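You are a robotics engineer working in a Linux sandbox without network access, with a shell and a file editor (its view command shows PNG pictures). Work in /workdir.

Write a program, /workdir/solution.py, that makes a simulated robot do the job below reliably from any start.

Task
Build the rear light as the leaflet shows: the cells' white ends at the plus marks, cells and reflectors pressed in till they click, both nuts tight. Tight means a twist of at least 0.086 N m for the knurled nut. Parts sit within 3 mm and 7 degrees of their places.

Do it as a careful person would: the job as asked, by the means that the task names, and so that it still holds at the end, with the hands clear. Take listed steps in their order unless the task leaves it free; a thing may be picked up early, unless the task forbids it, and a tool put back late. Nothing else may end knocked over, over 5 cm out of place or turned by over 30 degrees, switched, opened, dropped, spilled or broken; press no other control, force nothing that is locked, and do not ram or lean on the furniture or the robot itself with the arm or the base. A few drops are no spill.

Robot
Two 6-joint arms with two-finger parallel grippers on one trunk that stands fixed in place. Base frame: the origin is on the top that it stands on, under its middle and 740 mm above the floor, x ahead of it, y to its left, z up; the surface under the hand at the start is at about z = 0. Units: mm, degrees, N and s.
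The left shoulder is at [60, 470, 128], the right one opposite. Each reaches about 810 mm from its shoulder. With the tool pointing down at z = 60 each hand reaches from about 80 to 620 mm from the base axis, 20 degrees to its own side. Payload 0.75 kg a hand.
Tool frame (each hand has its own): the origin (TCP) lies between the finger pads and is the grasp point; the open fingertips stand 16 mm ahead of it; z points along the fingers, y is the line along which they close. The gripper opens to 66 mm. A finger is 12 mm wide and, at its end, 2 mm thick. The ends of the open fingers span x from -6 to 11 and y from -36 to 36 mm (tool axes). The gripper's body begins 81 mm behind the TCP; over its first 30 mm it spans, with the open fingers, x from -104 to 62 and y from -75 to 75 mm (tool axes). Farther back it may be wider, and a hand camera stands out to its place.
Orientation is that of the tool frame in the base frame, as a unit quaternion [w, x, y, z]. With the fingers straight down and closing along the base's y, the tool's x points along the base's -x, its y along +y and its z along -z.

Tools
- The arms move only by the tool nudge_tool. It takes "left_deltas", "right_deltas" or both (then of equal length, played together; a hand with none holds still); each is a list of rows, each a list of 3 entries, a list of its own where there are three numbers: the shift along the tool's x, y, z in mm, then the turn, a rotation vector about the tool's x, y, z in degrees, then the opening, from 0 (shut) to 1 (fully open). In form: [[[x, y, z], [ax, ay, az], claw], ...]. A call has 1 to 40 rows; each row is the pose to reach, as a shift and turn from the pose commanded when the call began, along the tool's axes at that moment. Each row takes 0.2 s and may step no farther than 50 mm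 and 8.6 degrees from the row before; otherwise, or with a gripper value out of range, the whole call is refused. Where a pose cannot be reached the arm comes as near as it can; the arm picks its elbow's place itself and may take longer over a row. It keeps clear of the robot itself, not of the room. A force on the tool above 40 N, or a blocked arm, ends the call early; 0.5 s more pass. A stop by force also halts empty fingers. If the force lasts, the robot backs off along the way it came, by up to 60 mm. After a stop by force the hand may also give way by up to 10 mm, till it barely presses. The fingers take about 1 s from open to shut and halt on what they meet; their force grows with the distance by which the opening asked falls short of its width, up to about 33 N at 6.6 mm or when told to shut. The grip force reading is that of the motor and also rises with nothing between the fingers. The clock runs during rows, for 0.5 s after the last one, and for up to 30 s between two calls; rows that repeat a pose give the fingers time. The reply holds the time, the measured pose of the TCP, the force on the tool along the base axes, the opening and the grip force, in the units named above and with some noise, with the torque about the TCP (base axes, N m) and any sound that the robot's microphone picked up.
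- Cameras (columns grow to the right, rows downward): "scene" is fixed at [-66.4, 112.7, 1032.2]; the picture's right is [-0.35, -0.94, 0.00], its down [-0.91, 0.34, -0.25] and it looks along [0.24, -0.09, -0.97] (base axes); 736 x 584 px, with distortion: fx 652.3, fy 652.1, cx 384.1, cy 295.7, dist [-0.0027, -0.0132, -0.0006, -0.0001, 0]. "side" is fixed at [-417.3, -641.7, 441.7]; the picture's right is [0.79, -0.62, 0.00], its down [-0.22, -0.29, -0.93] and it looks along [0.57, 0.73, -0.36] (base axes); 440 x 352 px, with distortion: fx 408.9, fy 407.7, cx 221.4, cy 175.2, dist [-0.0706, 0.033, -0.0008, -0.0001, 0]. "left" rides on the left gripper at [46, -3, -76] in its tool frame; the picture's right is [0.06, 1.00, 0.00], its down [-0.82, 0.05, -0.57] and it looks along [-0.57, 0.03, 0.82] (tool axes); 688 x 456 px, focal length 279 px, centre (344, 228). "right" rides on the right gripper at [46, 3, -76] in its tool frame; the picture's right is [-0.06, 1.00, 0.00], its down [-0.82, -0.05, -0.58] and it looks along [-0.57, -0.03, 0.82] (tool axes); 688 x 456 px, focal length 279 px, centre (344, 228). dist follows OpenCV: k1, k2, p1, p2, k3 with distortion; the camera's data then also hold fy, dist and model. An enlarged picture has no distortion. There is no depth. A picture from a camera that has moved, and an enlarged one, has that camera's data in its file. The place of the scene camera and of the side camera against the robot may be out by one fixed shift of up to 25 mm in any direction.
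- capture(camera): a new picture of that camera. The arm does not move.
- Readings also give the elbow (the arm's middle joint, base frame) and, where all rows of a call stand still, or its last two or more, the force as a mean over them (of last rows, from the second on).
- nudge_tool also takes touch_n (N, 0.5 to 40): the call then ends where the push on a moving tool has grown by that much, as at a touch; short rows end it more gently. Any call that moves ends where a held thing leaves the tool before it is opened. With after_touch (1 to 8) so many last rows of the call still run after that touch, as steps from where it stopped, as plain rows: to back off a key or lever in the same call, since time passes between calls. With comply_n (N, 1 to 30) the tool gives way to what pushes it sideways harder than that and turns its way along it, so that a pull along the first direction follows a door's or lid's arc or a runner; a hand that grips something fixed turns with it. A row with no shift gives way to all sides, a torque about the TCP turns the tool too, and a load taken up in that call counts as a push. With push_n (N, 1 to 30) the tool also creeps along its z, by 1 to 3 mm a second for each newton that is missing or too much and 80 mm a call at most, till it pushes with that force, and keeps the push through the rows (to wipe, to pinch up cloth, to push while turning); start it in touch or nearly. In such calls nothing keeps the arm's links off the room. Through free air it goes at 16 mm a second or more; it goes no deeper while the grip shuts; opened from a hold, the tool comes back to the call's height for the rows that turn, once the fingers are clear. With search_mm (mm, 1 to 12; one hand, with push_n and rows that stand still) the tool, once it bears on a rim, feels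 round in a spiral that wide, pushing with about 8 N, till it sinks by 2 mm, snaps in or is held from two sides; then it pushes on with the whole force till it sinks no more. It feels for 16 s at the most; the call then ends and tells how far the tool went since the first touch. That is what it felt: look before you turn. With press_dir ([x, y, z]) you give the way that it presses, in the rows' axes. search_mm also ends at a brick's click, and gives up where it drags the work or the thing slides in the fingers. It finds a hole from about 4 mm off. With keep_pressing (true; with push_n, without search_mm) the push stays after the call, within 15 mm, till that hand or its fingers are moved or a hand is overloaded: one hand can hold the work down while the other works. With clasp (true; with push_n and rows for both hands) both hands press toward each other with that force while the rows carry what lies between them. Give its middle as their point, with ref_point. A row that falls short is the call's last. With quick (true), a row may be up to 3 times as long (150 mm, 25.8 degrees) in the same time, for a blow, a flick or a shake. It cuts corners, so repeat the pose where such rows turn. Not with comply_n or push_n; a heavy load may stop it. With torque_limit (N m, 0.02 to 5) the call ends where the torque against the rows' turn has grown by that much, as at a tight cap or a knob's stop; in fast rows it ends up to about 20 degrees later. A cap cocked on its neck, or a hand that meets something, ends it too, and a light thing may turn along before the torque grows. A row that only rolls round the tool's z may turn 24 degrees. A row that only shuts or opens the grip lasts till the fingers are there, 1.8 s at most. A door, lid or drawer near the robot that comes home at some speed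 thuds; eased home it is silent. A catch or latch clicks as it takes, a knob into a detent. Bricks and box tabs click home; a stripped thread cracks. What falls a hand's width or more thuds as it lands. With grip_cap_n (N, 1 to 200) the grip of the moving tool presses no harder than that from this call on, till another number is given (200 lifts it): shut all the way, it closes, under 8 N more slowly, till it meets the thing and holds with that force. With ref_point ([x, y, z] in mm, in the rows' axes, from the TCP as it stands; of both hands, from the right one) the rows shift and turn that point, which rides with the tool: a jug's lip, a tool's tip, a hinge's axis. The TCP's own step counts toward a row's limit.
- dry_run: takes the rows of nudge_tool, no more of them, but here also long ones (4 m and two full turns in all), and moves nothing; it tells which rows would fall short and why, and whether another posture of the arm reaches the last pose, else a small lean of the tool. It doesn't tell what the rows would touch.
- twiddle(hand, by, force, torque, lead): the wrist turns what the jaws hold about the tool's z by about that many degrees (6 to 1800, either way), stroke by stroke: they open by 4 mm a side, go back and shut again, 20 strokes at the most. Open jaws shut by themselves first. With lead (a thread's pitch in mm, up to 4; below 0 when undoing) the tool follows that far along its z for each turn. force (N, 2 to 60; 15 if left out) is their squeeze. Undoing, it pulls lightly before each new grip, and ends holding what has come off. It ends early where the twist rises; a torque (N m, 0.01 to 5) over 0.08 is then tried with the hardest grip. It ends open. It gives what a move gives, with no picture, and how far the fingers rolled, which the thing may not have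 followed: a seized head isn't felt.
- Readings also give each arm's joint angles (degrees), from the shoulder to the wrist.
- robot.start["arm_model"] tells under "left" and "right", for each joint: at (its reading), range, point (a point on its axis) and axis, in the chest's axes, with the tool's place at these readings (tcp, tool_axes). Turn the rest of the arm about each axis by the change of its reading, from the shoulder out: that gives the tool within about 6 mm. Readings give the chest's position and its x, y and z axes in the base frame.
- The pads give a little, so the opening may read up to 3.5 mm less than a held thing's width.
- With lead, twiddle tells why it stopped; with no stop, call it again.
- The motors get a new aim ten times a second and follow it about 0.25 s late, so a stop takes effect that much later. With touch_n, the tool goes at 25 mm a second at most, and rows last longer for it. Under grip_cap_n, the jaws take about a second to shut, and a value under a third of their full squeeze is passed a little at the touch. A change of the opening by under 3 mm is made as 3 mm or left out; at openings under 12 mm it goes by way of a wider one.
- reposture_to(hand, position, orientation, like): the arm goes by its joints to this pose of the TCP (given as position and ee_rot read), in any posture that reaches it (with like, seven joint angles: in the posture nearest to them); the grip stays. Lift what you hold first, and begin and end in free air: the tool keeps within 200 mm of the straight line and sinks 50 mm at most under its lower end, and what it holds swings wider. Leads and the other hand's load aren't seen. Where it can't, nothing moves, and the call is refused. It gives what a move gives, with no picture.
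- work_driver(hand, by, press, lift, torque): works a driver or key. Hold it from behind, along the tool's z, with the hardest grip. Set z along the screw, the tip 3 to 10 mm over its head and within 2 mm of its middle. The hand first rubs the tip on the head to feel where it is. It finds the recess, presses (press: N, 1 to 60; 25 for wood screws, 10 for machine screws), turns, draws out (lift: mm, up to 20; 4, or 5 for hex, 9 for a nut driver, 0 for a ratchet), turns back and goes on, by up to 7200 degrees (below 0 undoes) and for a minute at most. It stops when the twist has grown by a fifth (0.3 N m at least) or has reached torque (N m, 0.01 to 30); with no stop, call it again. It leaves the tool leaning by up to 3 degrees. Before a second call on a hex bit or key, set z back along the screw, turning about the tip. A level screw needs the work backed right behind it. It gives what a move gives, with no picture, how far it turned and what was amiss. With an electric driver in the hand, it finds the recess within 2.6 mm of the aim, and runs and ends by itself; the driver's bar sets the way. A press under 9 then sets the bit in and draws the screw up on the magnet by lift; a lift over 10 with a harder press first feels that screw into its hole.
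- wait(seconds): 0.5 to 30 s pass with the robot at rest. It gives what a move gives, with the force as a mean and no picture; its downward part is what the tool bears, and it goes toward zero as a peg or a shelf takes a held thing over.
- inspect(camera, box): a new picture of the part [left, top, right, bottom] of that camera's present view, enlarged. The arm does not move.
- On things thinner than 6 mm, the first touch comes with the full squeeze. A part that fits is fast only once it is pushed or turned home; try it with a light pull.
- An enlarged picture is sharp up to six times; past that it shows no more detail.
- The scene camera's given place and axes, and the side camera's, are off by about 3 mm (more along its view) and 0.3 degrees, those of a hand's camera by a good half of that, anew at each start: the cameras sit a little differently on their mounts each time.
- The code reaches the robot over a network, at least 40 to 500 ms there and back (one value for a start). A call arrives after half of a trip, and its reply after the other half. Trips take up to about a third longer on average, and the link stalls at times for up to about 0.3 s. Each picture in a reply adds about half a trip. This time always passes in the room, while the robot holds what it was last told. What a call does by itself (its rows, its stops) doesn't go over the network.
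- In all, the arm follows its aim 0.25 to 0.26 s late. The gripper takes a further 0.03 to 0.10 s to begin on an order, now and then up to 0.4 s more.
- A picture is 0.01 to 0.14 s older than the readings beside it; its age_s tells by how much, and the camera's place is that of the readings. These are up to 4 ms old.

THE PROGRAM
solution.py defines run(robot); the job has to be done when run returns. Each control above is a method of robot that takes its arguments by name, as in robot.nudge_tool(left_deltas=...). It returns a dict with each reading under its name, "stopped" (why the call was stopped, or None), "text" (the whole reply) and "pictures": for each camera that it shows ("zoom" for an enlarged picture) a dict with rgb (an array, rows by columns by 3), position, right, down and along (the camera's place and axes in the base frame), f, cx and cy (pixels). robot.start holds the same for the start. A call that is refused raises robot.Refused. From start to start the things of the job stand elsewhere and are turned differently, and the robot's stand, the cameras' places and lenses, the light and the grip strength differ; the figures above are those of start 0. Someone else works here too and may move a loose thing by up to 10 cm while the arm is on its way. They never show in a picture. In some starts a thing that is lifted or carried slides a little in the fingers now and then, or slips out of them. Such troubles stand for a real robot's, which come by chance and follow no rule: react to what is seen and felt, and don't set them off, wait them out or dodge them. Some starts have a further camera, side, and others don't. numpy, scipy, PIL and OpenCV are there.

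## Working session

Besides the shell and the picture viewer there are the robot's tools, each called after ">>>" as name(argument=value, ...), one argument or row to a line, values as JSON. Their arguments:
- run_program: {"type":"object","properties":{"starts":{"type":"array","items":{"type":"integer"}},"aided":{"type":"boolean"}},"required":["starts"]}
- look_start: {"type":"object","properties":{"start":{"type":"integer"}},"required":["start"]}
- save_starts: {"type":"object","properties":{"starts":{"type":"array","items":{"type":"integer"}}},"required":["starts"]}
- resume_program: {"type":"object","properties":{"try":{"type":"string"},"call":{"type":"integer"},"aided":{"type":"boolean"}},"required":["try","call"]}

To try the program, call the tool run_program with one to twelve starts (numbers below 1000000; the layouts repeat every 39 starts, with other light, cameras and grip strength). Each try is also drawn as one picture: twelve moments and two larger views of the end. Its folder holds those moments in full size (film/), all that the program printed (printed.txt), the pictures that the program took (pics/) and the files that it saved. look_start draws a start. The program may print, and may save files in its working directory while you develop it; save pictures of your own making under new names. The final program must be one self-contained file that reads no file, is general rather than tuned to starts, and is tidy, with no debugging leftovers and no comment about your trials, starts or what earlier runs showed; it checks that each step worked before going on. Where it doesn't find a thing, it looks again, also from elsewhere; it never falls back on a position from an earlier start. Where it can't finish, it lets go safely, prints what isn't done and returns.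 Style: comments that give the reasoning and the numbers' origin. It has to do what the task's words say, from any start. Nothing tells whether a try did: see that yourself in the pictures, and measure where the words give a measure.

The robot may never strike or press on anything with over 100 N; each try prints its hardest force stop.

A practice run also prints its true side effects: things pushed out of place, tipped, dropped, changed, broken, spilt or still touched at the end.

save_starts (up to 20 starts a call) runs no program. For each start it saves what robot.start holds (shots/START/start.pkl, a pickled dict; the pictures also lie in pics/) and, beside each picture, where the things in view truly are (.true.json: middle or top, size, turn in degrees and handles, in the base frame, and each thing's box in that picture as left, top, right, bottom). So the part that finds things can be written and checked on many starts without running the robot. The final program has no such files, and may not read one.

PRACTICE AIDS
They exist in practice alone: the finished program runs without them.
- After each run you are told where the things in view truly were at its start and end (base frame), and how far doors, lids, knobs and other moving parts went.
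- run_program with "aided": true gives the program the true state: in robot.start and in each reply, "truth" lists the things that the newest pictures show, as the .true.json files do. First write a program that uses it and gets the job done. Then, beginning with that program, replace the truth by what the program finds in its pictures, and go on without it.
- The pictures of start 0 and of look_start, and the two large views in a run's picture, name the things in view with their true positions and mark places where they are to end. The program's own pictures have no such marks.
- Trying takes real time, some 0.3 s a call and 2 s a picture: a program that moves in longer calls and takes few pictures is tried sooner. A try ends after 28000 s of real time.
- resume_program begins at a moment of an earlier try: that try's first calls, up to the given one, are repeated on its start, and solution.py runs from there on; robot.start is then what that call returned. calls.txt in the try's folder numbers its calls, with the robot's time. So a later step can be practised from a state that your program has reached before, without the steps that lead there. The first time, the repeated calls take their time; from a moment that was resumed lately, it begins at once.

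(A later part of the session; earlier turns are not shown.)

```bash
cd /workdir && ls && cat b.sh && wc -l src/* dev/dbg.py && cat src/a_base.py src/d_arm.py
```

```text
b.sh
dev
pics
runs
shots
solution.py
src
src_old3
start0
#!/bin/sh
cd /workdir && python3 dev/build.py solution.py src/[a-z]_*.py "$@" && python3 -c "exec(open('solution.py').read())"
   70 src/a_base.py
  334 src/b_vision.py
  206 src/c_shapes.py
  325 src/d_arm.py
  127 src/e_scene.py
  116 src/f_plan.py
  206 src/g_job.py
  299 src/h_job.py
  112 dev/dbg.py
 1795 total
import functools
import itertools
import math
import re

import cv2
import numpy as np
from scipy.spatial.transform import Rotation

# ----------------------------------------------------------------------------------------
# Geometry. Poses are 4 x 4 matrices; lengths are in mm and angles in degrees throughout.
# ----------------------------------------------------------------------------------------
EX, EY, EZ = np.eye(3)
DEG = math.pi / 180


def turn(vector):
    return cv2.Rodrigues(np.asarray(vector, float) * DEG)[0]


def turn_vector(R):
    return Rotation.from_matrix(R).as_rotvec() / DEG


def pose(position=(0, 0, 0), R=None, yaw=0.0):
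    T = np.eye(4)
    T[:3, :3] = turn(EZ * yaw) if R is None else R
    T[:3, 3] = position
    return T


def inverse(T):
    return pose(-T[:3, :3].T @ T[:3, 3], T[:3, :3].T)


def carry(T, points):
    return np.asarray(points, float) @ T[:3, :3].T + T[:3, 3]


def displaced(T, twist):
    """T shifted and turned about its own origin, both along the parent's axes."""
    return pose(T[:3, 3] + twist[:3], turn(twist[3:]) @ T[:3, :3])


def gap(T, start):
    """The twist that takes start to T."""
    return np.r_[T[:3, 3] - start[:3, 3], turn_vector(T[:3, :3] @ start[:3, :3].T)]


def heading(v):
    return math.atan2(v[1], v[0]) / DEG


def wrap(angle, period=360.0):
    return (angle + period / 2) % period - period / 2


def unit(v):
    v = np.asarray(v, float)
    return v / np.maximum(np.linalg.norm(v, axis=-1, keepdims=True), 1e-9)


def angle_between(a, b):
    return math.acos(np.clip(unit(a) @ unit(b), -1, 1)) / DEG


def norm(v):
    return float(np.linalg.norm(v))



# ----------------------------------------------------------------------------------------
# The arms. The joints run from the shoulder to the wrist's roll; side is 1 (left) or -1.
# ----------------------------------------------------------------------------------------
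UPPER_ARM, FOREARM, HAND = np.array([60.0, 0, 300]), 300.0, 199.6       # from start["arm_model"]
JOINT_LOW = np.array([-170, -100, 28, -170, 8, -168])       # a little inside the joints' ranges,
JOINT_HIGH = np.array([170, 68, 170, 170, 122, 168])        # and clear of a straight elbow or wrist
FULL_OPENING = 66.0
DOWN = np.diag([-1.0, 1, -1])


class Trouble(Exception):
    """A step did not go as it should."""


def shoulder(side):
    return np.array([60.0, 470 * side, 128])


def chain(q, side):
    """The tool's pose, and its twist per degree of each joint."""
    R, at = np.eye(3), shoulder(side)
    axes, points = [], []
    links = (0 * EZ, UPPER_ARM, FOREARM * EZ, 0 * EZ, 0 * EZ, HAND * EZ)
    for angle, axis, link in zip(q, (-side * EZ, EY, EY, -side * EZ, EY, -side * EZ), links):
        axes.append(R @ axis)
        points.append(at)
        R = R @ turn(axis * angle)
        at = at + R @ link
    return pose(at, R), np.c_[np.cross(axes, at - np.array(points)) * DEG, axes].T


def joints_for(T, side):
    """The joints for a tool pose, elbow up. Out of reach, the elbow comes out straight."""
    wrist = T[:3, 3] - HAND * T[:3, 2] - shoulder(side)
    upper, kink = norm(UPPER_ARM), heading(UPPER_ARM[::-2])
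    bend = math.acos(np.clip((wrist @ wrist - upper ** 2 - FOREARM ** 2) / (2 * upper * FOREARM), -1, 1))
    lean = heading((wrist[2], norm(wrist[:2])))
    lean -= heading((upper + FOREARM * math.cos(bend), FOREARM * math.sin(bend)))
    W = (turn(EZ * heading(wrist)) @ turn(EY * (lean + bend / DEG))).T @ T[:3, :3]
    return np.array([-side * heading(wrist), lean - kink, kink + bend / DEG, -side * heading(W[:2, 2]),
                     angle_between(W[:, 2], EZ), -side * heading((-W[2, 0], W[2, 1]))])


def camera_mount(side):
    """The hand camera in the tool's frame, as the robot's data have it."""
    axes = [[.0599 * side, .9982, 0], [-.8168, .049 * side, -.5748], [-.5737, .0344 * side, .8183]]
    return pose((46.5, -2.75 * side, -76.1), Rotation.from_matrix(np.transpose(axes)).as_matrix())


class Calibration:
    """Where the fingers truly are for given joint readings, learnt from sightings of the holder.

    The unknowns are each joint's zero, the shift and tilt of the arm's foot, and the shift and
    tilt of the fingers on the wrist.
    """
    SPREAD = np.array([1.5, 1, 1, 3, 2.5, 2.5, 12, 12, 3, 0.25, 0.25, 0.4, 0.3, 0.7, 0.15, 0.15])
    FLOOR = np.diag([0.2, 0.2, 0.2, 0.05, 0.05, 0.05]) ** 2        # what this model leaves unexplained

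    def __init__(self, side):
        self.side = side
        self.values = np.zeros(len(self.SPREAD))
        self.covariance = np.diag(self.SPREAD ** 2)
        self.sightings = []

    def predict(self, q):
        """The tool's true pose, and its twist per unit of each unknown."""
        v = self.values
        middle = pose((250, 0, 0))           # the foot tilts about the middle of the work
        foot = displaced(middle, np.r_[v[6:11], 0]) @ inverse(middle)
        T, J = chain(q + v[:6], self.side)
        T = foot @ T @ pose(v[11:14], turn(np.r_[v[14:], 0]))
        moves = [freedom(frame, (1, 1, 1), (1, 1, 0), T[:3, 3]) for frame in (middle, T)]
        return T, np.c_[J, moves[0], moves[1]]

    def joints(self, T, rounds=3):
        q = joints_for(T, self.side) - self.values[:6]
        for _ in range(rounds):
            model = chain(q + self.values[:6], self.side)[0]
            q = joints_for(model @ inverse(self.predict(q)[0]) @ T, self.side) - self.values[:6]
        return np.r_[q[:5], wrap(q[5])]

    def learn(self, q, T, covariance):
        self.sightings.append((q, T, np.linalg.inv(covariance + self.FLOOR)))
        for _ in range(2):
            H, b = np.diag(self.SPREAD ** -2.0), -self.values / self.SPREAD ** 2
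            for joints, seen, weight in self.sightings:
                expected, J = self.predict(joints)
                miss = gap(seen, expected)
                weight = weight / max(1.0, miss @ weight @ miss / 40) if seen is not T else weight
                H, b = H + J.T @ weight @ J, b + J.T @ weight @ miss
            self.covariance = np.linalg.inv(H)
            self.values = self.values + self.covariance @ b


class Arm:
    """Moves one arm's fingers to true poses, in spite of its soft, sticking joints."""

    def __init__(self, robot, name):
        self.robot, self.name = robot, name
        self.side = 1 if name == "left" else -1
        self.calibration = Calibration(self.side)
        self.mount, self.lens = camera_mount(self.side), None
        self.load = self.held = None         # what the fingers hold, and its pose in the tool's frame
        self.clicked = False
        self.read(robot.start)
        self.command, self.in_step = self.q.copy(), False
        self.claw = self.opening / FULL_OPENING
        self.learnt_lag = np.zeros((2, 6))

    def read(self, reply):
        # The angles come rounded to 0.1 degrees, about 1 mm at the tool; its position is finer.
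        q = np.delete(reply[self.name + "_joint angles"], 2)
        T, J = chain(q, self.side)
        miss = np.array(reply[self.name + "_position"]) - T[:3, 3]
        self.q = q + np.linalg.solve(J[:3].T @ J[:3] + 3 * np.eye(6), J[:3].T @ miss)
        self.opening = float(reply[self.name + "_opening"])
        self.force = np.array(reply.get(self.name + "_mean force", reply[self.name + "_ft_force"]))
        self.clicked |= "snap" in reply["text"] or "click" in reply["text"]
        self.reply = reply

    @property
    def tool(self):
        return self.calibration.predict(self.q)[0]

    @property
    def camera(self):
        return self.tool @ self.mount

    def effort(self, T):
        """0 for a comfortable pose, more near a straight elbow or the wrist's stop, infinite out of reach."""
        q = self.calibration.joints(T, rounds=1)
        if (q < JOINT_LOW).any() or (q > JOINT_HIGH).any():
            return math.inf
        return max(0, 52 - q[2]) * 0.25 + max(0, abs(q[5]) - 135) * 0.05

    def within_reach(self, T):
        """T, drawn toward the shoulder as far as the elbow needs."""
        toward = np.r_[unit(shoulder(self.side)[:2] - T[:2, 3]), 0, 0, 0, 0]
        for _ in range(30):
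            if self.calibration.joints(T, rounds=1)[2] > JOINT_LOW[2]:
                break
            T = displaced(T, toward * 6)
        return T

    def lag(self, q):
        """How far the joints stop from their command when they come rising (row 0) or falling."""
        reach = norm((chain(q, self.side)[0] @ [0, 0, -HAND, 1])[:2] - shoulder(self.side)[:2])
        return np.array([[-0.15, 0.3, 0.05, -0.2, -0.2, -0.25], [0.15, reach / 260, 0.95, 0.2, 0.2, 0.25]])

    def way_through(self, commands, step, turn_step):
        """Poses on straight lines through these joint commands. The tool turns as the joints do."""
        poses, last = [], self.command
        for q in commands:
            a, b = chain(last, self.side)[0], chain(q, self.side)[0]
            turning = np.abs([[-1, 0, 0, 0, 0, 1], [0, 0, 0, 1, 0, 0], [0, 1, 1, 0, 1, 0]] @ (q - last)).sum()
            count = max(1, math.ceil(norm(b[:3, 3] - a[:3, 3]) / step), math.ceil(turning / turn_step))
            for t in np.arange(1, count + 1) / count:
                R = chain(last + t * (q - last), self.side)[0][:3, :3]
                poses.append(pose(a[:3, 3] + t * (b[:3, 3] - a[:3, 3]), R))
            last = q
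        return poses

    def rows(self, start, poses):
        rows, last = [], 0 * EZ
        for T in poses:
            move = inverse(start) @ T
            vector = turn_vector(move[:3, :3])       # past half a turn it has to count on, not flip
            last = min(vector, vector - 360 * unit(vector), key=lambda v: norm(v - last))
            rows.append([move[:3, 3].tolist(), last.tolist(), self.claw])
        return {self.name + "_deltas": rows}

    def allows(self, *poses):
        """Whether the robot, which keeps clear of itself, would come down to the last of these poses."""
        way = self.way_through([self.calibration.joints(T) for T in poses], 150, 30)[-40:]
        reply = self.robot.dry_run(**self.rows(chain(self.command, self.side)[0], way))
        short = reply.get(self.name + " hand would fall short", "").split("(")[0]
        return str(len(way)) not in re.findall(r"\d+", short)

    def send(self, commands, opening=None, step=25.0, turn_step=7.5, hold=0, **options):
        """Plays the way through these joint commands."""
        self.claw = self.claw if opening is None else float(np.clip(opening / FULL_OPENING, 0, 1))
        start, poses = chain(self.command, self.side)[0], self.way_through(commands, step, turn_step)
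        poses += poses[-1:] * hold
        self.command = commands[-1]
        while poses:
            part, poses = poses[:40], poses[40:]
            self.read(self.robot.nudge_tool(**self.rows(start, part), **options))
            if self.reply["stopped"]:
                self.lose_step()
                raise Trouble(self.reply["stopped"])
            start = part[-1]

    def set_fingers(self, opening, **options):
        self.send([self.command], opening, **options)

    def roll_to(self, angle):
        """Turns the wrist alone, to this angle clockwise from the middle of its range."""
        self.send([np.r_[self.command[:5], -self.side * angle]], turn_step=23)

    def lose_step(self):
        """The robot has set its command itself; take it to lie amid the joints' play."""
        self.command, self.in_step = self.q - self.lag(self.q).mean(0), False

    def get_in_step(self):
        """Rows count from the last command, so that has to be known. For free air only."""
        T = chain(self.command, self.side)[0]
        self.read(self.robot.reposture_to(
            hand=self.name, position=T[:3, 3].tolist(), like=np.insert(self.command, 2, 0).tolist(),
            orientation=np.roll(Rotation.from_matrix(T[:3, :3]).as_quat(), 1).tolist()))
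        self.in_step = True

    def go(self, *poses, **options):
        """Through these true poses, each joint's command set ahead by what that joint will lag."""
        commands, last, command = [], self.q, self.command
        for T in poses:
            q = self.calibration.joints(T)
            falling, moving = (q < last).astype(int), np.abs(q - last) > 0.035
            lag = (self.lag(q) + self.learnt_lag)[falling, range(6)]
            command = np.where(moving, q - lag, command)
            commands.append(command)
            last = q
        self.send(commands, **options)
        self.learnt_lag[falling, range(6)] += np.clip(self.q - q, -0.5, 0.5) * moving
        self.learnt_lag = np.clip(self.learnt_lag, -0.7, 0.7)

    def sink(self, depth, **options):
        """Moves the command straight down and leaves everything else about it as it is."""
        T = chain(self.command, self.side)[0]
        J = chain(self.q + self.calibration.values[:6], self.side)[1]
        way = chain(self.q, self.side)[1] @ np.linalg.solve(J, [0, 0, -depth, 0, 0, 0])
        q = joints_for(displaced(T, np.r_[way[:3], 0, 0, 0]), self.side)
        self.send([self.command + wrap(q - self.command)], **options)

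    def lower(self, T, force):
        """Sinks to T, unless something bears this force before. Gives the height that is left."""
        for _ in range(16):
            left = self.tool[2, 3] - T[2, 3]
            if left < 0.6 or self.force[2] > force:
                break
            self.sink(np.clip(left, 1, 6), step=3, hold=1)
        return left

    def press(self, force):
        """Pushes down ever harder, till something clicks or the force is reached."""
        for _ in range(20):
            if self.clicked or self.force[2] > force:
                break
            self.sink(np.clip((force - self.force[2]) / 5, 1, 3), step=1.5, hold=2)

    def relax(self):
        """Takes the push off, so that the hand does not jump when the fingers let go."""
        self.send([self.q - self.lag(self.q).mean(0)], step=5)

    def lift(self, height):
        """Straight up. The first, short step takes up the joints' play."""
        self.go(raised(self.tool, 2), raised(self.tool, height), step=6)

    def miss(self, T, points):
        """How far some points of the tool are from where T has them: sideways, upward, and the angle."""
        now = self.tool
        off = np.atleast_2d(carry(now, points) - carry(T, points))
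        return np.linalg.norm(off[:, :2], axis=1).max(), off[:, 2].mean(), norm(gap(now, T)[3:])

    def come_down(self, T, points, tolerance, tries=6):
        """Lowers the tool through free air to T, till the points are within tolerance of their plumb lines.

        The joints stick when they turn back, so each correction goes with a step down.
        """
        for attempt in range(tries):
            self.go(raised(T, 15), raised(T, 10), step=8)
            for height in (7.5, 5, 2.5, 0):
                aside, above, angle = self.miss(T, points)
                if aside < 0.7 * tolerance and angle < 0.8:
                    self.sink(above, step=5)
                    break
                self.go(raised(T, height))
            aside, above, angle = self.miss(T, points)
            if aside < tolerance * (1 + 0.15 * attempt) and angle < 1.3 and abs(above) < 1.8:
                return True
        return False

    def look(self, points=None):
        """A picture from the hand's camera, enlarged to show these points (camera's frame) if any."""
        if points is None:
            picture = self.robot.capture(camera=self.name)["pictures"][self.name]
        else:
            pixels, size = self.lens.project(points), self.lens.size
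            share = np.clip(((np.ptp(pixels, axis=0) + 50) / size).max(), 0.36, 1)
            corner = np.clip((pixels.min(0) + pixels.max(0) - share * size) / 2, 0, size * (1 - share))
            box = [int(v) for v in (*corner, *(corner + share * size))]
            picture = self.robot.inspect(camera=self.name, box=box)["pictures"]["zoom"]
        view = View(picture, [carry(inverse(self.mount), o) for o in finger_outlines(self.opening)])
        self.q = self.q + wrap(joints_for(view.pose @ inverse(camera_mount(self.side)), self.side) - self.q)
        return view

    def find_mount(self):
        """The camera sits a little off its place; the edges of the open fingers tell how."""
        self.lens = View(self.robot.capture(camera=self.name)["pictures"][self.name])
        seen = inverse(camera_mount(self.side))
        free = freedom(np.eye(4), (1.5, 1.5, 2), (0.15, 0.15, 0.15), seen[:3, 3])
        fit = search(fingers_shape(self.opening), seen, [self.lens], free)
        if fit.share > 0.6:
            self.mount = inverse(fit.pose)
        return fit.share > 0.6

    def sight(self, view, shape, T, play=None, others=()):
        """Fits a shape that is expected at T and learns from it where the arm is. play holds the twists
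        (camera's frame) by which the thing itself may be off. Gives the fit."""
        tool, J = self.calibration.predict(self.q)
        camera = tool @ self.mount
        seen = inverse(camera) @ T
        effect = -freedom(inverse(camera) @ pose(tool[:3, 3]), (1, 1, 1), (1, 1, 1), seen[:3, 3])
        doubt = np.linalg.cholesky(J @ self.calibration.covariance @ J.T + 4 * Calibration.FLOOR)
        play = np.zeros((6, 1)) if play is None else play
        fit = search(shape, seen, [view], np.c_[effect @ doubt, play], others)
        if fit.share > 0.45 and fit.count > 30:
            back = np.linalg.inv(effect)
            self.calibration.learn(self.q.copy(), displaced(tool, back @ gap(fit.pose, seen)),
                                   back @ (fit.covariance + play @ play.T) @ back.T)
        return fit


def raised(T, height):
    return displaced(T, [0, 0, height, 0, 0, 0])
```

```bash
cd /workdir && cat src/g_job.py
```

```text
# ----------------------------------------------------------------------------------------
# The workplace. The world's frame is the scene camera's, set down so that the holder stands at z = 0.
# ----------------------------------------------------------------------------------------
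PARTS = (COVER, BOARD, REFLECTOR, CELL, NUT, CUP)        # the large ones first: they hide look-alikes
FOUND = 0.6                                              # the least quality of a true match


def hand_pose(x, y, z, yaw=0.0):
    return pose((x, y, z), turn(EZ * yaw) @ DOWN)


def at_height(T, z):
    return raised(T, z - T[2, 3])


def settled(kind, T):
    """A measured pose without the tilt and height that a thing on the table cannot have."""
    if kind is CELL:
        across = unit(np.cross(EZ, T[:3, 0]))
        T = pose(T[:3, 3], np.c_[T[:3, 0], across, np.cross(T[:3, 0], across)])
    if T[2, 3] > kind.rest + (1.5 if kind is CELL else 4):
        return T
    return pose((*T[:2, 3], kind.rest), yaw=heading(T[:3, 0]))


class Workplace:
    """Knows what stands where, and moves the hands among it."""

    def __init__(self, robot):
        self.robot = robot
        self.arms = [Arm(robot, "left"), Arm(robot, "right")]
        self.busy = None                     # the arm that is over the table
        self.holder = self.scene_camera = None
        self.fixed, self.fitted, self.loose = [Thing(ROBOT, pose())], [], []
        self.surveyed, self.missed = False, []

    @property
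    def things(self):
        return self.fixed + self.fitted + self.loose

    def apart_from(self, part):
        return [thing for thing in self.things if thing is not part]

    # ---- Moving about -------------------------------------------------------------------

    def in_lane(self, T):
        """T, moved along x to where the hand can turn clear of mast, arm's foot and leaflet."""
        T = T.copy()
        T[0, 3] = max(T[0, 3], 170 + 0.6 * np.clip(abs(T[1, 3]) - 300, 0, 150))
        for thing in self.fixed:
            while thing.kind is LEAFLET and thing.distance(T[None, :3, 3] + 81 * EZ)[0] < 135:
                T[0, 3] -= 5
        return T

    def allowed(self, arm, T):
        """Near itself the robot has the last word. It is asked with 6 mm to spare toward the mast."""
        if self.fixed[0].distance(T[None, :3, 3])[0] > 140:
            return True
        nearer = displaced(T, np.r_[-6 * unit(T[:2, 3]), 0, 0, 0, 0])
        return arm.allows(self.in_lane(at_height(T, 200)), raised(T, 60), nearer)

    def travel(self, arm, T, opening=None):
        """Up as far as the things under the way need, across, and down to T."""
        if not arm.in_step:
            arm.get_in_step()
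        way = [arm.tool, T]
        if norm(gap(*way)[:2]) > 40 or norm(gap(*way)[3:]) > 20:
            way[1:1] = [self.in_lane(P) for P in way]
        line = np.vstack([np.linspace(a[:3, 3], b[:3, 3], 40) for a, b in zip(way, way[1:])]) * [1, 1, 0]
        width, under = 60, TIP_Z
        if arm.load:
            points = carry(arm.held, arm.load.kind.shape.points[:, :3])
            width = max(width, arm.load.kind.size + 20)
            under = max(under, *(-(points @ P[2, :3]).min() for P in way))
        top = max([thing.kind.top + thing.pose[2, 3] for thing in self.things
                   if thing.kind not in (ROBOT, LEAFLET) and thing.distance(line).min() < width], default=0)
        cruise = max(top, 22) + under + 12   # 22 mm is the tallest part, wherever it may have got to
        if way[0][2, 3] < cruise - 5:
            arm.go(arm.within_reach(at_height(way[0], cruise)), step=15)
        level = [arm.within_reach(at_height(P, max(cruise, min(way[0][2, 3], T[2, 3])))) for P in way[1:]]
        arm.go(*level, opening=opening)
        if abs(level[-1][2, 3] - T[2, 3]) > 1:
            arm.go(T, step=15)

    def park(self, arm):
        """To the arm's own side, out of the other's way and of the scene camera's view."""
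        if not arm.in_step:
            arm.get_in_step()
        arm.go(arm.within_reach(at_height(arm.tool, max(arm.tool[2, 3], 130))))
        arm.go(arm.within_reach(self.in_lane(arm.tool)), hand_pose(300, 420 * arm.side, 250),
               hand_pose(306, 642 * arm.side, 250), opening=FULL_OPENING)

    def use(self, arm):
        """Only one arm at a time is over the table."""
        if self.busy not in (None, arm):
            self.park(self.busy)
        self.busy = arm
        if arm and len(arm.calibration.sightings) < 3:
            self.calibrate(arm)

    def upright_over(self, point):
        """The better arm to stand straight over a point, and its tool's pose there with the wrist unturned."""
        poses = {arm: hand_pose(*point, heading(point - shoulder(arm.side))) for arm in self.arms}
        arm = min(self.arms, key=lambda arm: arm.effort(poses[arm]) + arm.effort(raised(poses[arm], 30))
                  + 4 * (arm is not self.busy))
        self.use(arm)
        return arm, poses[arm]

    # ---- Looking ------------------------------------------------------------------------

    def survey(self):
        """Finds the holder, the leaflet, the tray and the loose parts in the scene camera."""
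        self.use(None)
        view = scene_view(self.robot)
        if self.holder is None:
            found = find(HOLDER, view, view.pose, area=np.array([[60, -200], [440, 200]]), height=15, tries=2)
            if not found or found[0].quality < FOUND:
                raise Trouble("the holder is not to be seen")
            T = found[0].pose
            self.holder = Thing(HOLDER, pose((*T[:2, 3], 0), yaw=heading(T[:3, 0])))
            self.scene_camera = raised(view.pose, -T[2, 3])
        self.fixed[1:], self.loose = [self.holder], []
        for kind in (LEAFLET, *PARTS, TRAY):
            wanted = kind.count - sum(thing.kind is kind for thing in self.fitted)
            found = find(kind, view, self.scene_camera, self.things) if wanted else []
            # What a hand has twice failed to see where this camera shows it is only a look-alike.
            found = [thing for thing in found if thing.quality > FOUND and
                     sum(norm(gap(thing.pose, T)[:2]) < 8 for T in self.missed) < 2]
            for thing in found[:wanted]:
                thing.pose = settled(kind, thing.pose)
                (self.loose if kind in PARTS else self.fixed).append(thing)
        self.surveyed = True

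    def sweep(self, kind):
        """Looks for a part with the hands' cameras, first round the mast, which hides it from the scene camera."""
        for (x, yaw), y in itertools.product(((190, 180), (240, 0), (400, 0)), (40, 220, 400, -40, -220, -400)):
            arm = self.arms[y < 0]
            self.use(arm)
            self.travel(arm, arm.within_reach(self.in_lane(hand_pose(x, y, 170, yaw))), FULL_OPENING)
            middle = carry(arm.camera, [0, -60, 250])[:2]
            found = find(kind, arm.look(), arm.camera, self.things, np.array([middle - 120, middle + 120]))
            if found and found[0].quality > FOUND:
                self.loose.append(Thing(kind, settled(kind, found[0].pose)))
                return
        raise Trouble(f"no {kind.name} is to be seen")

    def in_the_way(self, arm, part):
        """What may hide a part from the hand's camera."""
        load = [(arm.load.kind.shape, inverse(arm.mount) @ arm.held)] if arm.load else []
        return occluders(self.apart_from(part), arm.camera) + load

    def sight_holder(self, arm):
        return arm.sight(arm.look(), HOLDER.shape, self.holder.pose, others=self.in_the_way(arm, self.holder))

    def calibrate(self, arm):
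        """Looks at the holder with the wrist turned four ways: that tells the joints' errors apart."""
        x, y = self.holder.pose[:2, 3]
        for z, yaw, side in ((170, 0, 20), (115, 70, 0), (110, -90, 30), (120, -180, 0), (105, 0, -25)):
            self.travel(arm, arm.within_reach(hand_pose(x, y + side * arm.side, z, yaw * arm.side)), FULL_OPENING)
            if not arm.calibration.sightings:
                arm.find_mount()
            self.sight_holder(arm)
        if len(arm.calibration.sightings) < 3:
            raise Trouble(f"the {arm.name} hand's camera does not make out the holder")

    def measure(self, arm, part):
        """A wide and a close look at a loose part under the hand."""
        kind = part.kind
        for close in (False, True):
            seen = inverse(arm.camera) @ part.pose
            view = arm.look(carry(seen, kind.shape.points[:, :3]) if close else None)
            play = resting_freedom(kind, seen, 3, 3, 0.7, 0.5)
            fit = arm.sight(view, kind.near if close else kind.shape, part.pose, play, self.in_the_way(arm, part))
            if fit.share < 0.5 or fit.count < 25:
                self.missed.append(part.pose)
                self.surveyed = False
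                raise Trouble(f"the {kind.name} is not where it was seen")
            part.pose = settled(kind, arm.camera @ fit.pose)

    def check_hand(self, arm):
        """Measures where the part sits in the fingers; it may have slid or swung between them."""
        kind = arm.load.kind
        seen = inverse(arm.mount) @ arm.held
        view = arm.look(carry(seen, kind.shape.points[:, :3]))
        pads = inverse(arm.mount) @ pose(PADS)
        for doubt in (1, 3):
            fit = search(kind.near, seen, [view], doubt * freedom(pads, (1.5, 0.4, 1.5), (1, 4, 1), seen[:3, 3]))
            if fit.share > 0.5 and fit.count > 20:
                arm.held = arm.mount @ fit.pose
                return
        raise Trouble(f"the {kind.name} is not to be made out between the fingers")

    def check_place(self, arm, part):
        """Measures a part on the holder, from over it. False if it is not there."""
        kind = part.kind
        seen = inverse(arm.camera) @ part.pose
        view = arm.look(carry(seen, kind.shape.points[:, :3]))
        free = freedom(seen, (1.5, 1.5, 2), (3 * (kind is not CELL), 3, 3 * (kind.period > 0)), seen[:3, 3])
        for doubt in (1, 3):
            fit = search(kind.near, seen, [view], doubt * free, self.in_the_way(arm, part))
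            if fit.share > 0.55 and fit.count > 25:
                part.pose = arm.camera @ fit.pose
                return True
        return False
```

```bash
cd /workdir && cat src/h_job.py dev/dbg.py
```

```text
# ----------------------------------------------------------------------------------------
# The job, in the leaflet's order: each part, what carries it, and its places on that.
# ----------------------------------------------------------------------------------------
STEPS = (
    (BOARD, HOLDER, [(0, 0, FLOOR_Z)]),
    (CUP, BOARD, [(0, 0, BOARD_TOP)]),
    (CELL, HOLDER, [(0.2, CELL_Y, 39), (0.2, -CELL_Y, 39)]),
    (COVER, HOLDER, [(0, 0, WALL_Z)]),
    (NUT, HOLDER, [(0, STUD_Y, WALL_Z + COVER_TOP), (0, -STUD_Y, WALL_Z + COVER_TOP)]),
    (REFLECTOR, COVER, [(0, FRAME_Y, COVER_TOP), (0, -FRAME_Y, COVER_TOP)]),
)
TOUCH = 9          # N; the joints' friction alone reads up to 5 N while the hand sinks
FIRM = 33          # N; a push fit takes up to 25 N, and the robot stops by itself at 40
PITCH = 0.8        # mm; the studs are M5
TWIST = 0.12       # N m; 0.086 is asked for, and the rest is for the noise of the reading


class Seat:
    def __init__(self, kind, base, place):
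        self.kind, self.base, self.place = kind, base, pose(place)
        self.part, self.clicked, self.done = None, False, False

    @property
    def pose(self):
        return self.base.pose @ self.place

    def offset(self):
        """How far the part is from its place: sideways, upward and the angle."""
        twins = [self.pose @ twin for twin in alike(self.kind)]
        axis = 0 if self.kind is CELL else 2
        off = min((gap(self.part.pose, T) for T in twins), key=lambda off: norm(off[3:]))
        tilt = angle_between(self.part.pose[:3, axis], self.pose[:3, axis])
        return norm(off[:2]), off[2], tilt if self.kind in (CELL, CUP, NUT) else norm(off[3:])


class Job(Workplace):
    def __init__(self, robot):
        super().__init__(robot)
        self.seats = {}

    # ---- Taking and putting -------------------------------------------------------------

    def take(self, part, seat):
        """Picks the part up, in a way that suits the seat's pose if one is given."""
        grip, others = GRIPS[part.kind], self.apart_from(part)
        plan = best_grasp(self.arms, part, others, seat, self.allowed)
        arm = plan.arm
        if arm:
            self.use(arm)
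            self.travel(arm, arm.within_reach(plan.grasp @ pose(-60 * EZ)), FULL_OPENING)
            self.measure(arm, part)
            plan = best_grasp([arm], part, others, seat, self.allowed)
        if not plan.arm:
            raise Trouble(f"there is no way to take the {part.kind.name}")
        above = part.kind.top + part.pose[2, 3] + 4 - carry(plan.grasp, finger_points(plan.opening))[:, 2].min()
        self.travel(arm, raised(plan.grasp, above + 15), plan.opening)
        arm.come_down(raised(plan.grasp, above), PADS, 1.0)
        self.surveyed, surveyed = False, self.surveyed
        if arm.lower(plan.grasp, 2 * TOUCH) > 2.5:
            raise Trouble(f"the fingers met something beside the {part.kind.name}")
        arm.set_fingers(0, grip_cap_n=grip.squeeze)
        if not self.fits_fingers(arm, part.kind):
            raise Trouble(f"the fingers did not shut on the {part.kind.name}")
        arm.load, arm.held = part, inverse(arm.tool) @ part.pose
        arm.held[1, 3] = 0                   # the fingers have brought it to their middle
        self.loose.remove(part)
        arm.lift(25)
        self.check_hand(arm)
        self.surveyed = surveyed
        return arm

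    @staticmethod
    def fits_fingers(arm, kind):
        """The pads give by up to 3.5 mm."""
        return -4 < arm.opening - GRIPS[kind].width < 2

    def let_go(self, arm):
        part, arm.load = arm.load, None
        part.pose = arm.tool @ arm.held
        arm.relax()
        arm.set_fingers(GRIPS[part.kind].width + 5)
        arm.lift(25)
        return part

    def set_aside(self, arm, seat):
        """Puts the held part down on a free spot from where an arm can take it to the seat's pose."""
        kind, options = arm.load.kind, []
        spots = [np.array([x, y, kind.rest]) for x in range(170, 400, 30) for y in range(-270, 271, 30)]
        spots = [spot for spot in spots if min(thing.distance(spot[None])[0] for thing in self.things) > kind.size + 30]
        spots.sort(key=lambda spot: max(norm(spot - shoulder(side)) for side in (1, -1)))
        for spot, yaw in itertools.product(spots[:24:3], (0, 90, 180, 270)[:max(1, kind.period // 90)]):
            there = Thing(kind, pose(spot, yaw=yaw))
            cost, T = best_placing(arm, kind, arm.held, there.pose, self.things)
            if cost < math.inf:
                options.append((cost + best_grasp(self.arms, there, self.things, seat).cost, T))
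        if not options:
            raise Trouble(f"there is no room to put the {kind.name} down")
        T = min(options, key=lambda pair: pair[0])[1]
        self.travel(arm, raised(T, 25))
        arm.go(raised(T, 8), step=8)
        arm.lower(raised(T, -1.5), TOUCH)
        part = self.let_go(arm)
        part.pose = settled(kind, at_height(part.pose, kind.rest))
        self.loose.append(part)

    def fetch(self, seats):
        """Gets a part for one of these seats into a hand that reaches that seat. Gives the arm and the seat."""
        kind, arm = seats[0].kind, self.busy
        for _ in range(3):
            if arm and arm.load:
                seat = min(seats, key=lambda seat: best_placing(arm, kind, arm.held, seat.pose, self.things)[0])
                if best_placing(arm, kind, arm.held, seat.pose, self.things)[1] is not None:
                    return arm, seat
                self.set_aside(arm, seat.pose)
            if not self.surveyed:
                self.survey()
            if not any(part.kind is kind for part in self.loose):
                self.sweep(kind)
            pairs = [(best_grasp(self.arms, part, self.apart_from(part), seat.pose, self.allowed).cost, part, seat)
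                     for part in self.loose if part.kind is kind for seat in seats]
            cost, part, seat = min(pairs, key=lambda pair: pair[0])
            arm = self.take(part, seat.pose if cost < math.inf else None)
        raise Trouble(f"no arm brings the {kind.name} to its place")

    def aim(self, arm, seat):
        """The tool's pose that has the held part on its seat."""
        T = best_placing(arm, seat.kind, arm.held, seat.pose, self.things)[1]
        if T is None:
            raise Trouble(f"the {seat.kind.name} sits badly in the fingers")
        return T

    def hover(self, arm, seat):
        """Brings the held part to 2 mm over where it meets its seat, true to half a millimetre."""
        kind, height = seat.kind, GRIPS[seat.kind].entry + 2
        self.travel(arm, raised(self.aim(arm, seat), height + 15))
        self.check_hand(arm)
        self.sight_holder(arm)
        ends = np.array([[0, 0, 0]] if kind.period == 0 else [[20, 0, 0], [-20, 0, 0]])
        ends = np.array([[0, STUD_Y, 0], [0, -STUD_Y, 0]]) if kind is COVER else ends
        for _ in range(3):
            arm.come_down(raised(self.aim(arm, seat), height), carry(arm.held, ends), 0.5)
            self.check_hand(arm)
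            if kind is REFLECTOR:
                self.check_cover(arm, seat.base)
            T = self.aim(arm, seat)
            if arm.miss(T, carry(arm.held, ends))[0] < 0.9:
                break
        return T

    def check_cover(self, arm, cover):
        """The cover has play on the studs, and its frames leave the reflectors none."""
        seen = inverse(arm.camera) @ cover.pose
        play = freedom(seen, (0.5, 0.5, 0.1), (0.05, 0.05, 0.4), seen[:3, 3])
        fit = arm.sight(arm.look(carry(seen, COVER.shape.points[:, :3])), COVER.shape, cover.pose, play,
                        self.in_the_way(arm, cover))
        if fit.share > 0.5 and fit.count > 40:
            cover.pose = arm.camera @ fit.pose

    def put_in(self, arm, seat):
        kind = seat.kind
        T = self.hover(arm, seat)
        arm.clicked = False
        if arm.lower(raised(T, -1.5), TOUCH) - 1.5 > GRIPS[kind].stop:
            raise Trouble(f"the {kind.name} does not go in")
        if kind in (CELL, REFLECTOR):
            arm.press(FIRM)
        seat.clicked = arm.clicked
        seat.part = arm.load
        self.fitted.append(seat.part)
        self.let_go(arm)

    # ---- Making it fast -----------------------------------------------------------------

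    def inspect_seat(self, seat):
        """Looks at a part that has been put in. One that lies beside its place counts as loose again."""
        part, arm = seat.part, self.busy
        if arm is None or norm(gap(arm.tool, part.pose)[:2]) > 45:
            arm, T = self.upright_over(np.r_[part.pose[:2, 3], STUD_Z + 30])
        else:
            T = at_height(arm.tool, max(STUD_Z, part.pose[2, 3] + part.kind.top) + 30)
        self.travel(arm, arm.within_reach(T), FULL_OPENING)
        self.sight_holder(arm)
        seen = self.check_place(arm, part)
        aside, above, angle = seat.offset()
        if not seen or aside > 2.5 or above > GRIPS[seat.kind].stop or angle > 6.5:
            self.fitted.remove(part)
            self.loose.append(part)
            seat.part = None
            raise Trouble(f"the {seat.kind.name} does not lie in its place")
        return above

    def press_home(self, seat):
        """Presses on the part's middle with the shut fingertips."""
        top = seat.part.pose[:3, 3] + seat.kind.top * EZ
        arm, T = self.upright_over(top + TIP_Z * EZ)
        T = T @ pose(-3.6 * EX)              # the middle of the tips
        self.travel(arm, raised(T, 25), 0)
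        arm.come_down(raised(T, 4), TIP_Z * EZ, 1.0)
        arm.clicked = False
        arm.lower(raised(T, -6), TOUCH)
        arm.press(FIRM)
        seat.clicked = arm.clicked
        arm.relax()
        arm.lift(25)

    def straddle(self, seat, above):
        """Open fingers round a nut on its stud, the tips 4 mm over its foot and clear of the frames."""
        arm, T = self.upright_over(seat.pose[:3, 3] + (max(above, 1.5) + 4 + TIP_Z) * EZ)
        self.travel(arm, raised(T, 25), 28)
        arm.come_down(raised(T, 9), TIP_Z * EZ, 1.0)
        if arm.lower(T, TOUCH) > 2.5:
            raise Trouble("the fingers met the nut")
        return arm

    def tighten(self, seat, above):
        """Runs the nut down in long, light strokes to about a turn from the cover, then twists it tight."""
        strokes = min(5, int((above - 0.8) / (PITCH * 300 / 360)))
        if strokes > 0:
            arm = self.straddle(seat, above)
            for _ in range(strokes):
                arm.roll_to(-150)
                arm.set_fingers(0, grip_cap_n=12)
                if not self.fits_fingers(arm, NUT):
                    raise Trouble("the fingers did not shut on the nut")
                arm.sink(0.5)
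                arm.roll_to(150)
                arm.set_fingers(28)
            arm.lift(20)
        arm = self.straddle(seat, above - strokes * PITCH * 300 / 360)
        arm.set_fingers(26, grip_cap_n=200)
        arm.read(self.robot.twiddle(hand=arm.name, by=720, force=15, torque=TWIST, lead=PITCH))
        tight = "rose to the torque" in arm.reply["text"]
        arm.lose_step()
        arm.set_fingers(max(arm.opening, 30))
        arm.lift(25)
        return tight

    def make_fast(self, seat):
        above = self.inspect_seat(seat)
        if seat.kind is NUT:
            if not self.tighten(seat, above) or self.inspect_seat(seat) > 1.5:
                raise Trouble("the nut is not tight yet")
        elif seat.kind in (CELL, REFLECTOR) and not seat.clicked:
            self.press_home(seat)
            self.inspect_seat(seat)
            if not seat.clicked:
                raise Trouble(f"the {seat.kind.name} has not clicked")
        seat.done = True

    # ---- The whole ----------------------------------------------------------------------

    def recover(self):
        """After a trouble: the hand comes free, and keeps a part only if it truly has it."""
        arm = self.busy
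        if arm is None:
            return
        arm.relax()
        if arm.load:
            arm.set_fingers(0, hold=3)
            if not self.fits_fingers(arm, arm.load.kind):
                arm.load, self.surveyed = None, False
        if not arm.load:
            arm.set_fingers(arm.opening + 8)
        arm.lift(30)

    def step(self, seats):
        """One go at the next thing to do for these seats."""
        seat = next((seat for seat in seats if seat.part and not seat.done), None)
        if seat is None:
            arm, seat = self.fetch([seat for seat in seats if not seat.part])
            self.put_in(arm, seat)
        self.make_fast(seat)

    def build(self):
        if self.holder is None:
            for arm in self.arms:
                self.park(arm)
            self.survey()
        for kind, carrier, places in STEPS:
            base = next(thing for thing in self.things if thing.kind is carrier)
            seats = self.seats.setdefault(kind, [Seat(kind, base, place) for place in places])
            troubles = 0
            while not all(seat.done for seat in seats):
                try:
                    self.step(seats)
                except (Trouble, self.robot.Refused) as trouble:
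                    print(f"{trouble}; trying again")
                    troubles += 1
                    self.recover()
                    if troubles > 8:
                        raise


def run(robot):
    job = Job(robot)
    job.build()
    job.use(None)


# ---------------- development only ----------------
import pickle, time, builtins, traceback
np.set_printoptions(linewidth=200, suppress=True, precision=2)
DBG = dict(n=0, save=True, verbose=1, calls=0, keep=False, log=[], t0=time.time())
KINDS = {k.name: k for k in (HOLDER, TRAY, LEAFLET, ROBOT, *PARTS)}
class Proxy:
    def __init__(self, robot): self._r = robot; self.start = robot.start; self.Refused = robot.Refused
    def __getattr__(self, name):
        f = getattr(self._r, name)
        def call(**kw):
            r = f(**kw); DBG["calls"] += 1
            if "truth" in r: DBG["truth"] = r["truth"]
            if name == "dry_run" and "every row" not in r["text"] and DBG["verbose"] > 1: print("   dry", r["text"][:200])
            return r
        return call
def overlay(shape, T, view, others=()):
    img = (255 * (view.rgb[:, :, ::-1] / 255.) ** .7).astype(np.uint8)
    img[view.clear == 0, 2] = np.maximum(img[view.clear == 0, 2], 60)
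    places, pixels, normals, tones, _ = visible_edges(shape, T, view, others)
    if len(places):
        o, q = find_edges(view, pixels, normals, tones, 2)
        for p, a, b in zip(pixels, o, q):
            cv2.circle(img, tuple(np.round(p * 8).astype(int)), 8, (0, 255, 0) if abs(a) < 1.2 and b > .25 else (255, 0, 255), -1, cv2.LINE_AA, 3)
    return img
_search = search
def search(shape, T, views, free, others=(), keep=4):
    fit = _search(shape, T, views, free, others, keep)
    import sys
    who = sys._getframe(1).f_code.co_name
    if who == "sight": who = sys._getframe(2).f_code.co_name
    if who != "find":
        name = next((k.name.split()[-1] for k in (HOLDER, *PARTS) if k.shape is shape or k.near is shape), "other")
        DBG["n"] += 1
        if DBG["verbose"]: print(f"   [{DBG['n']}] {who} {name} share {fit.share:.2f} n {fit.count} strain {fit.strain:.1f} moved {gap(fit.pose, T)}")
        if DBG["save"]:
            img = overlay(shape, fit.pose, views[0], others)
            cv2.putText(img, f"{DBG['n']} {who} {name} {fit.share:.2f}", (4, 30), 0, .6, (0, 255, 255), 1)
            cv2.imwrite(f"fit{DBG['n']:03d}.jpg", img)
            v = views[0]
            if DBG.get("keep"): pickle.dump(dict(n=DBG["n"], who=who, name=name, pose=fit.pose, prior=T, free=free, share=fit.share, f=v.f, centre=v.centre, cam=v.pose, png=cv2.imencode(".png", np.dstack([v.rgb, v.clear]))[1], others=[(o.boxes, w) for o, w in others], opening=DBG.get("opening"), boxes=list(shape.boxes)), open(f"fit{DBG['n']:03d}.pkl", "wb"))
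    return fit
_read = Arm.read
def read(self, reply):
    _read(self, reply); DBG["opening"] = self.opening; DBG["t"] = reply.get("time")
    extra = [l for l in reply.get("text", "").split("\n") if l and not l.startswith(("left_", "right_", "time", "chest", "left joints allow", "right joints allow"))]
    if reply is not self.robot.start and (extra or reply.get("stopped")): print("   t", reply["time"], "call", DBG["calls"], "REPLY", reply.get("stopped"), "|", " / ".join(extra)[:400])
    if hasattr(self, "command"): DBG["log"].append((DBG["calls"], self.name, self.in_step, self.command.copy(), self.q.copy(), self.force.copy(), np.array(reply[self.name + "_torque"]), self.opening))
Arm.read = read
_come = Arm.come_down
def come_down(self, T, point, tolerance, tries=6):
    n = DBG["calls"]; ok = _come(self, T, point, tolerance, tries)
    print(f"   come_down {ok} calls {DBG['calls'] - n} miss", np.array(self.miss(T, point)))
    return ok
Arm.come_down = come_down
def rel(T):
    g = inverse(DBG["job"].holder.pose) @ T
    return np.r_[g[:3, 3], turn_vector(g[:3, :3])]
_sink = Arm.sink
def sink(self, depth, **kw):
    _sink(self, depth, **kw)
    import sys
    who = sys._getframe(1).f_code.co_name
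    if who != "come_down": print(f"      {who} {depth:.1f}:", "part" if self.load else "tips", rel(self.tool @ (self.held if self.load else pose(TIP_Z * EZ, DOWN))), "F", self.force, "open", self.opening)
Arm.sink = sink
def dump(job, tag):
    things = job.things + [a.load for a in job.arms if a.load and a.load not in job.things]
    ix = lambda t: None if t is None else next(i for i, x in enumerate(things) if x is t)
    st = dict(calls=DBG["calls"], n=DBG["n"], things=[(t.kind.name, t.pose, t.quality) for t in things], fixed=list(map(ix, job.fixed)), fitted=list(map(ix, job.fitted)), loose=list(map(ix, job.loose)),
              holder=ix(job.holder), scene_camera=job.scene_camera, busy=job.busy and job.busy.name, surveyed=job.surveyed, missed=job.missed,
              seats={k.name: [(ix(s.base), s.place[:3, 3], ix(s.part), s.clicked, s.done) for s in v] for k, v in job.seats.items()},
              arms=[dict(cal=a.calibration.__dict__, load=ix(a.load), **{k: getattr(a, k) for k in ("mount", "held", "command", "in_step", "claw", "learnt_lag", "q", "opening", "force")}) for a in job.arms])
    pickle.dump(st, open(f"state{DBG['calls']:04d}.pkl", "wb"))
    pickle.dump(DBG["log"], open("log.pkl", "wb"))
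def restore(job, path):
    st = pickle.load(open(path, "rb")); DBG["calls"] = st["calls"]; DBG["n"] = st["n"]
    things = [Thing(KINDS[k], T, q) for k, T, q in st["things"]]; get = lambda i: None if i is None else things[i]
    job.fixed, job.fitted, job.loose = ([things[i] for i in st[k]] for k in ("fixed", "fitted", "loose"))
    job.holder, job.scene_camera, job.surveyed, job.missed = get(st["holder"]), st["scene_camera"], st["surveyed"], st["missed"]
    for k, v in st["seats"].items():
        job.seats[KINDS[k]] = []
        for base, place, part, clicked, done in v:
            s = Seat(KINDS[k], things[base], place); s.part, s.clicked, s.done = get(part), clicked, done; job.seats[KINDS[k]].append(s)
    for a, d in zip(job.arms, st["arms"]):
        a.calibration.__dict__.update(d.pop("cal")); a.load = get(d.pop("load")); a.__dict__.update(d)
        a.lens = View(job.robot.capture(camera=a.name)["pictures"][a.name])
        if a.name == st["busy"]: job.busy = a
def traced(cls, name, save=False, after=None):
    f = getattr(cls, name)
    def g(self, *a, **kw):
        what = " ".join(x.kind.name + (str(x.pose[:2, 3].round()) if hasattr(x, "pose") else "") if hasattr(x, "kind") else x.name for x in a if hasattr(x, "kind") or hasattr(x, "name"))
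        print(f"== {name} {what} | call {DBG['calls']} t {DBG.get('t')} real {time.time() - DBG['t0']:.0f}")
        if save and self.holder: dump(self, name)
        r = f(self, *a, **kw)
        if after: after(self, r, *a)
        return r
    setattr(cls, name, g)
traced(Job, "step", True); traced(Job, "put_in", True); traced(Job, "make_fast", True); traced(Job, "set_aside"); traced(Job, "press_home"); traced(Job, "tighten"); traced(Job, "recover"); traced(Workplace, "sweep"); traced(Workplace, "calibrate")
traced(Job, "take", after=lambda job, arm, *a: print("   held", arm.name, arm.held[:3, 3], "lean", round(angle_between(arm.tool[:3, 2], -EZ)), "open", arm.opening))
traced(Job, "inspect_seat", after=lambda job, r, seat: print("   seat", rel(seat.part.pose), "offset", np.array(seat.offset())))
traced(Workplace, "survey", after=lambda job, r: print("   ", [(t.kind.name[:8], t.pose[:3, 3].round().tolist(), round(float(t.quality), 2)) for t in job.things[1:]]))
_init = Job.__init__
def init(self, robot):
    _init(self, robot); DBG["job"] = self
    if DBG.get("resume"): restore(self, DBG["resume"])
Job.__init__ = init
_run = run
def run(robot):
    try: _run(Proxy(robot))
    finally:
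        pickle.dump(DBG["log"], open("log.pkl", "wb")); print("END calls", DBG["calls"], "real", round(time.time() - DBG["t0"]))
```

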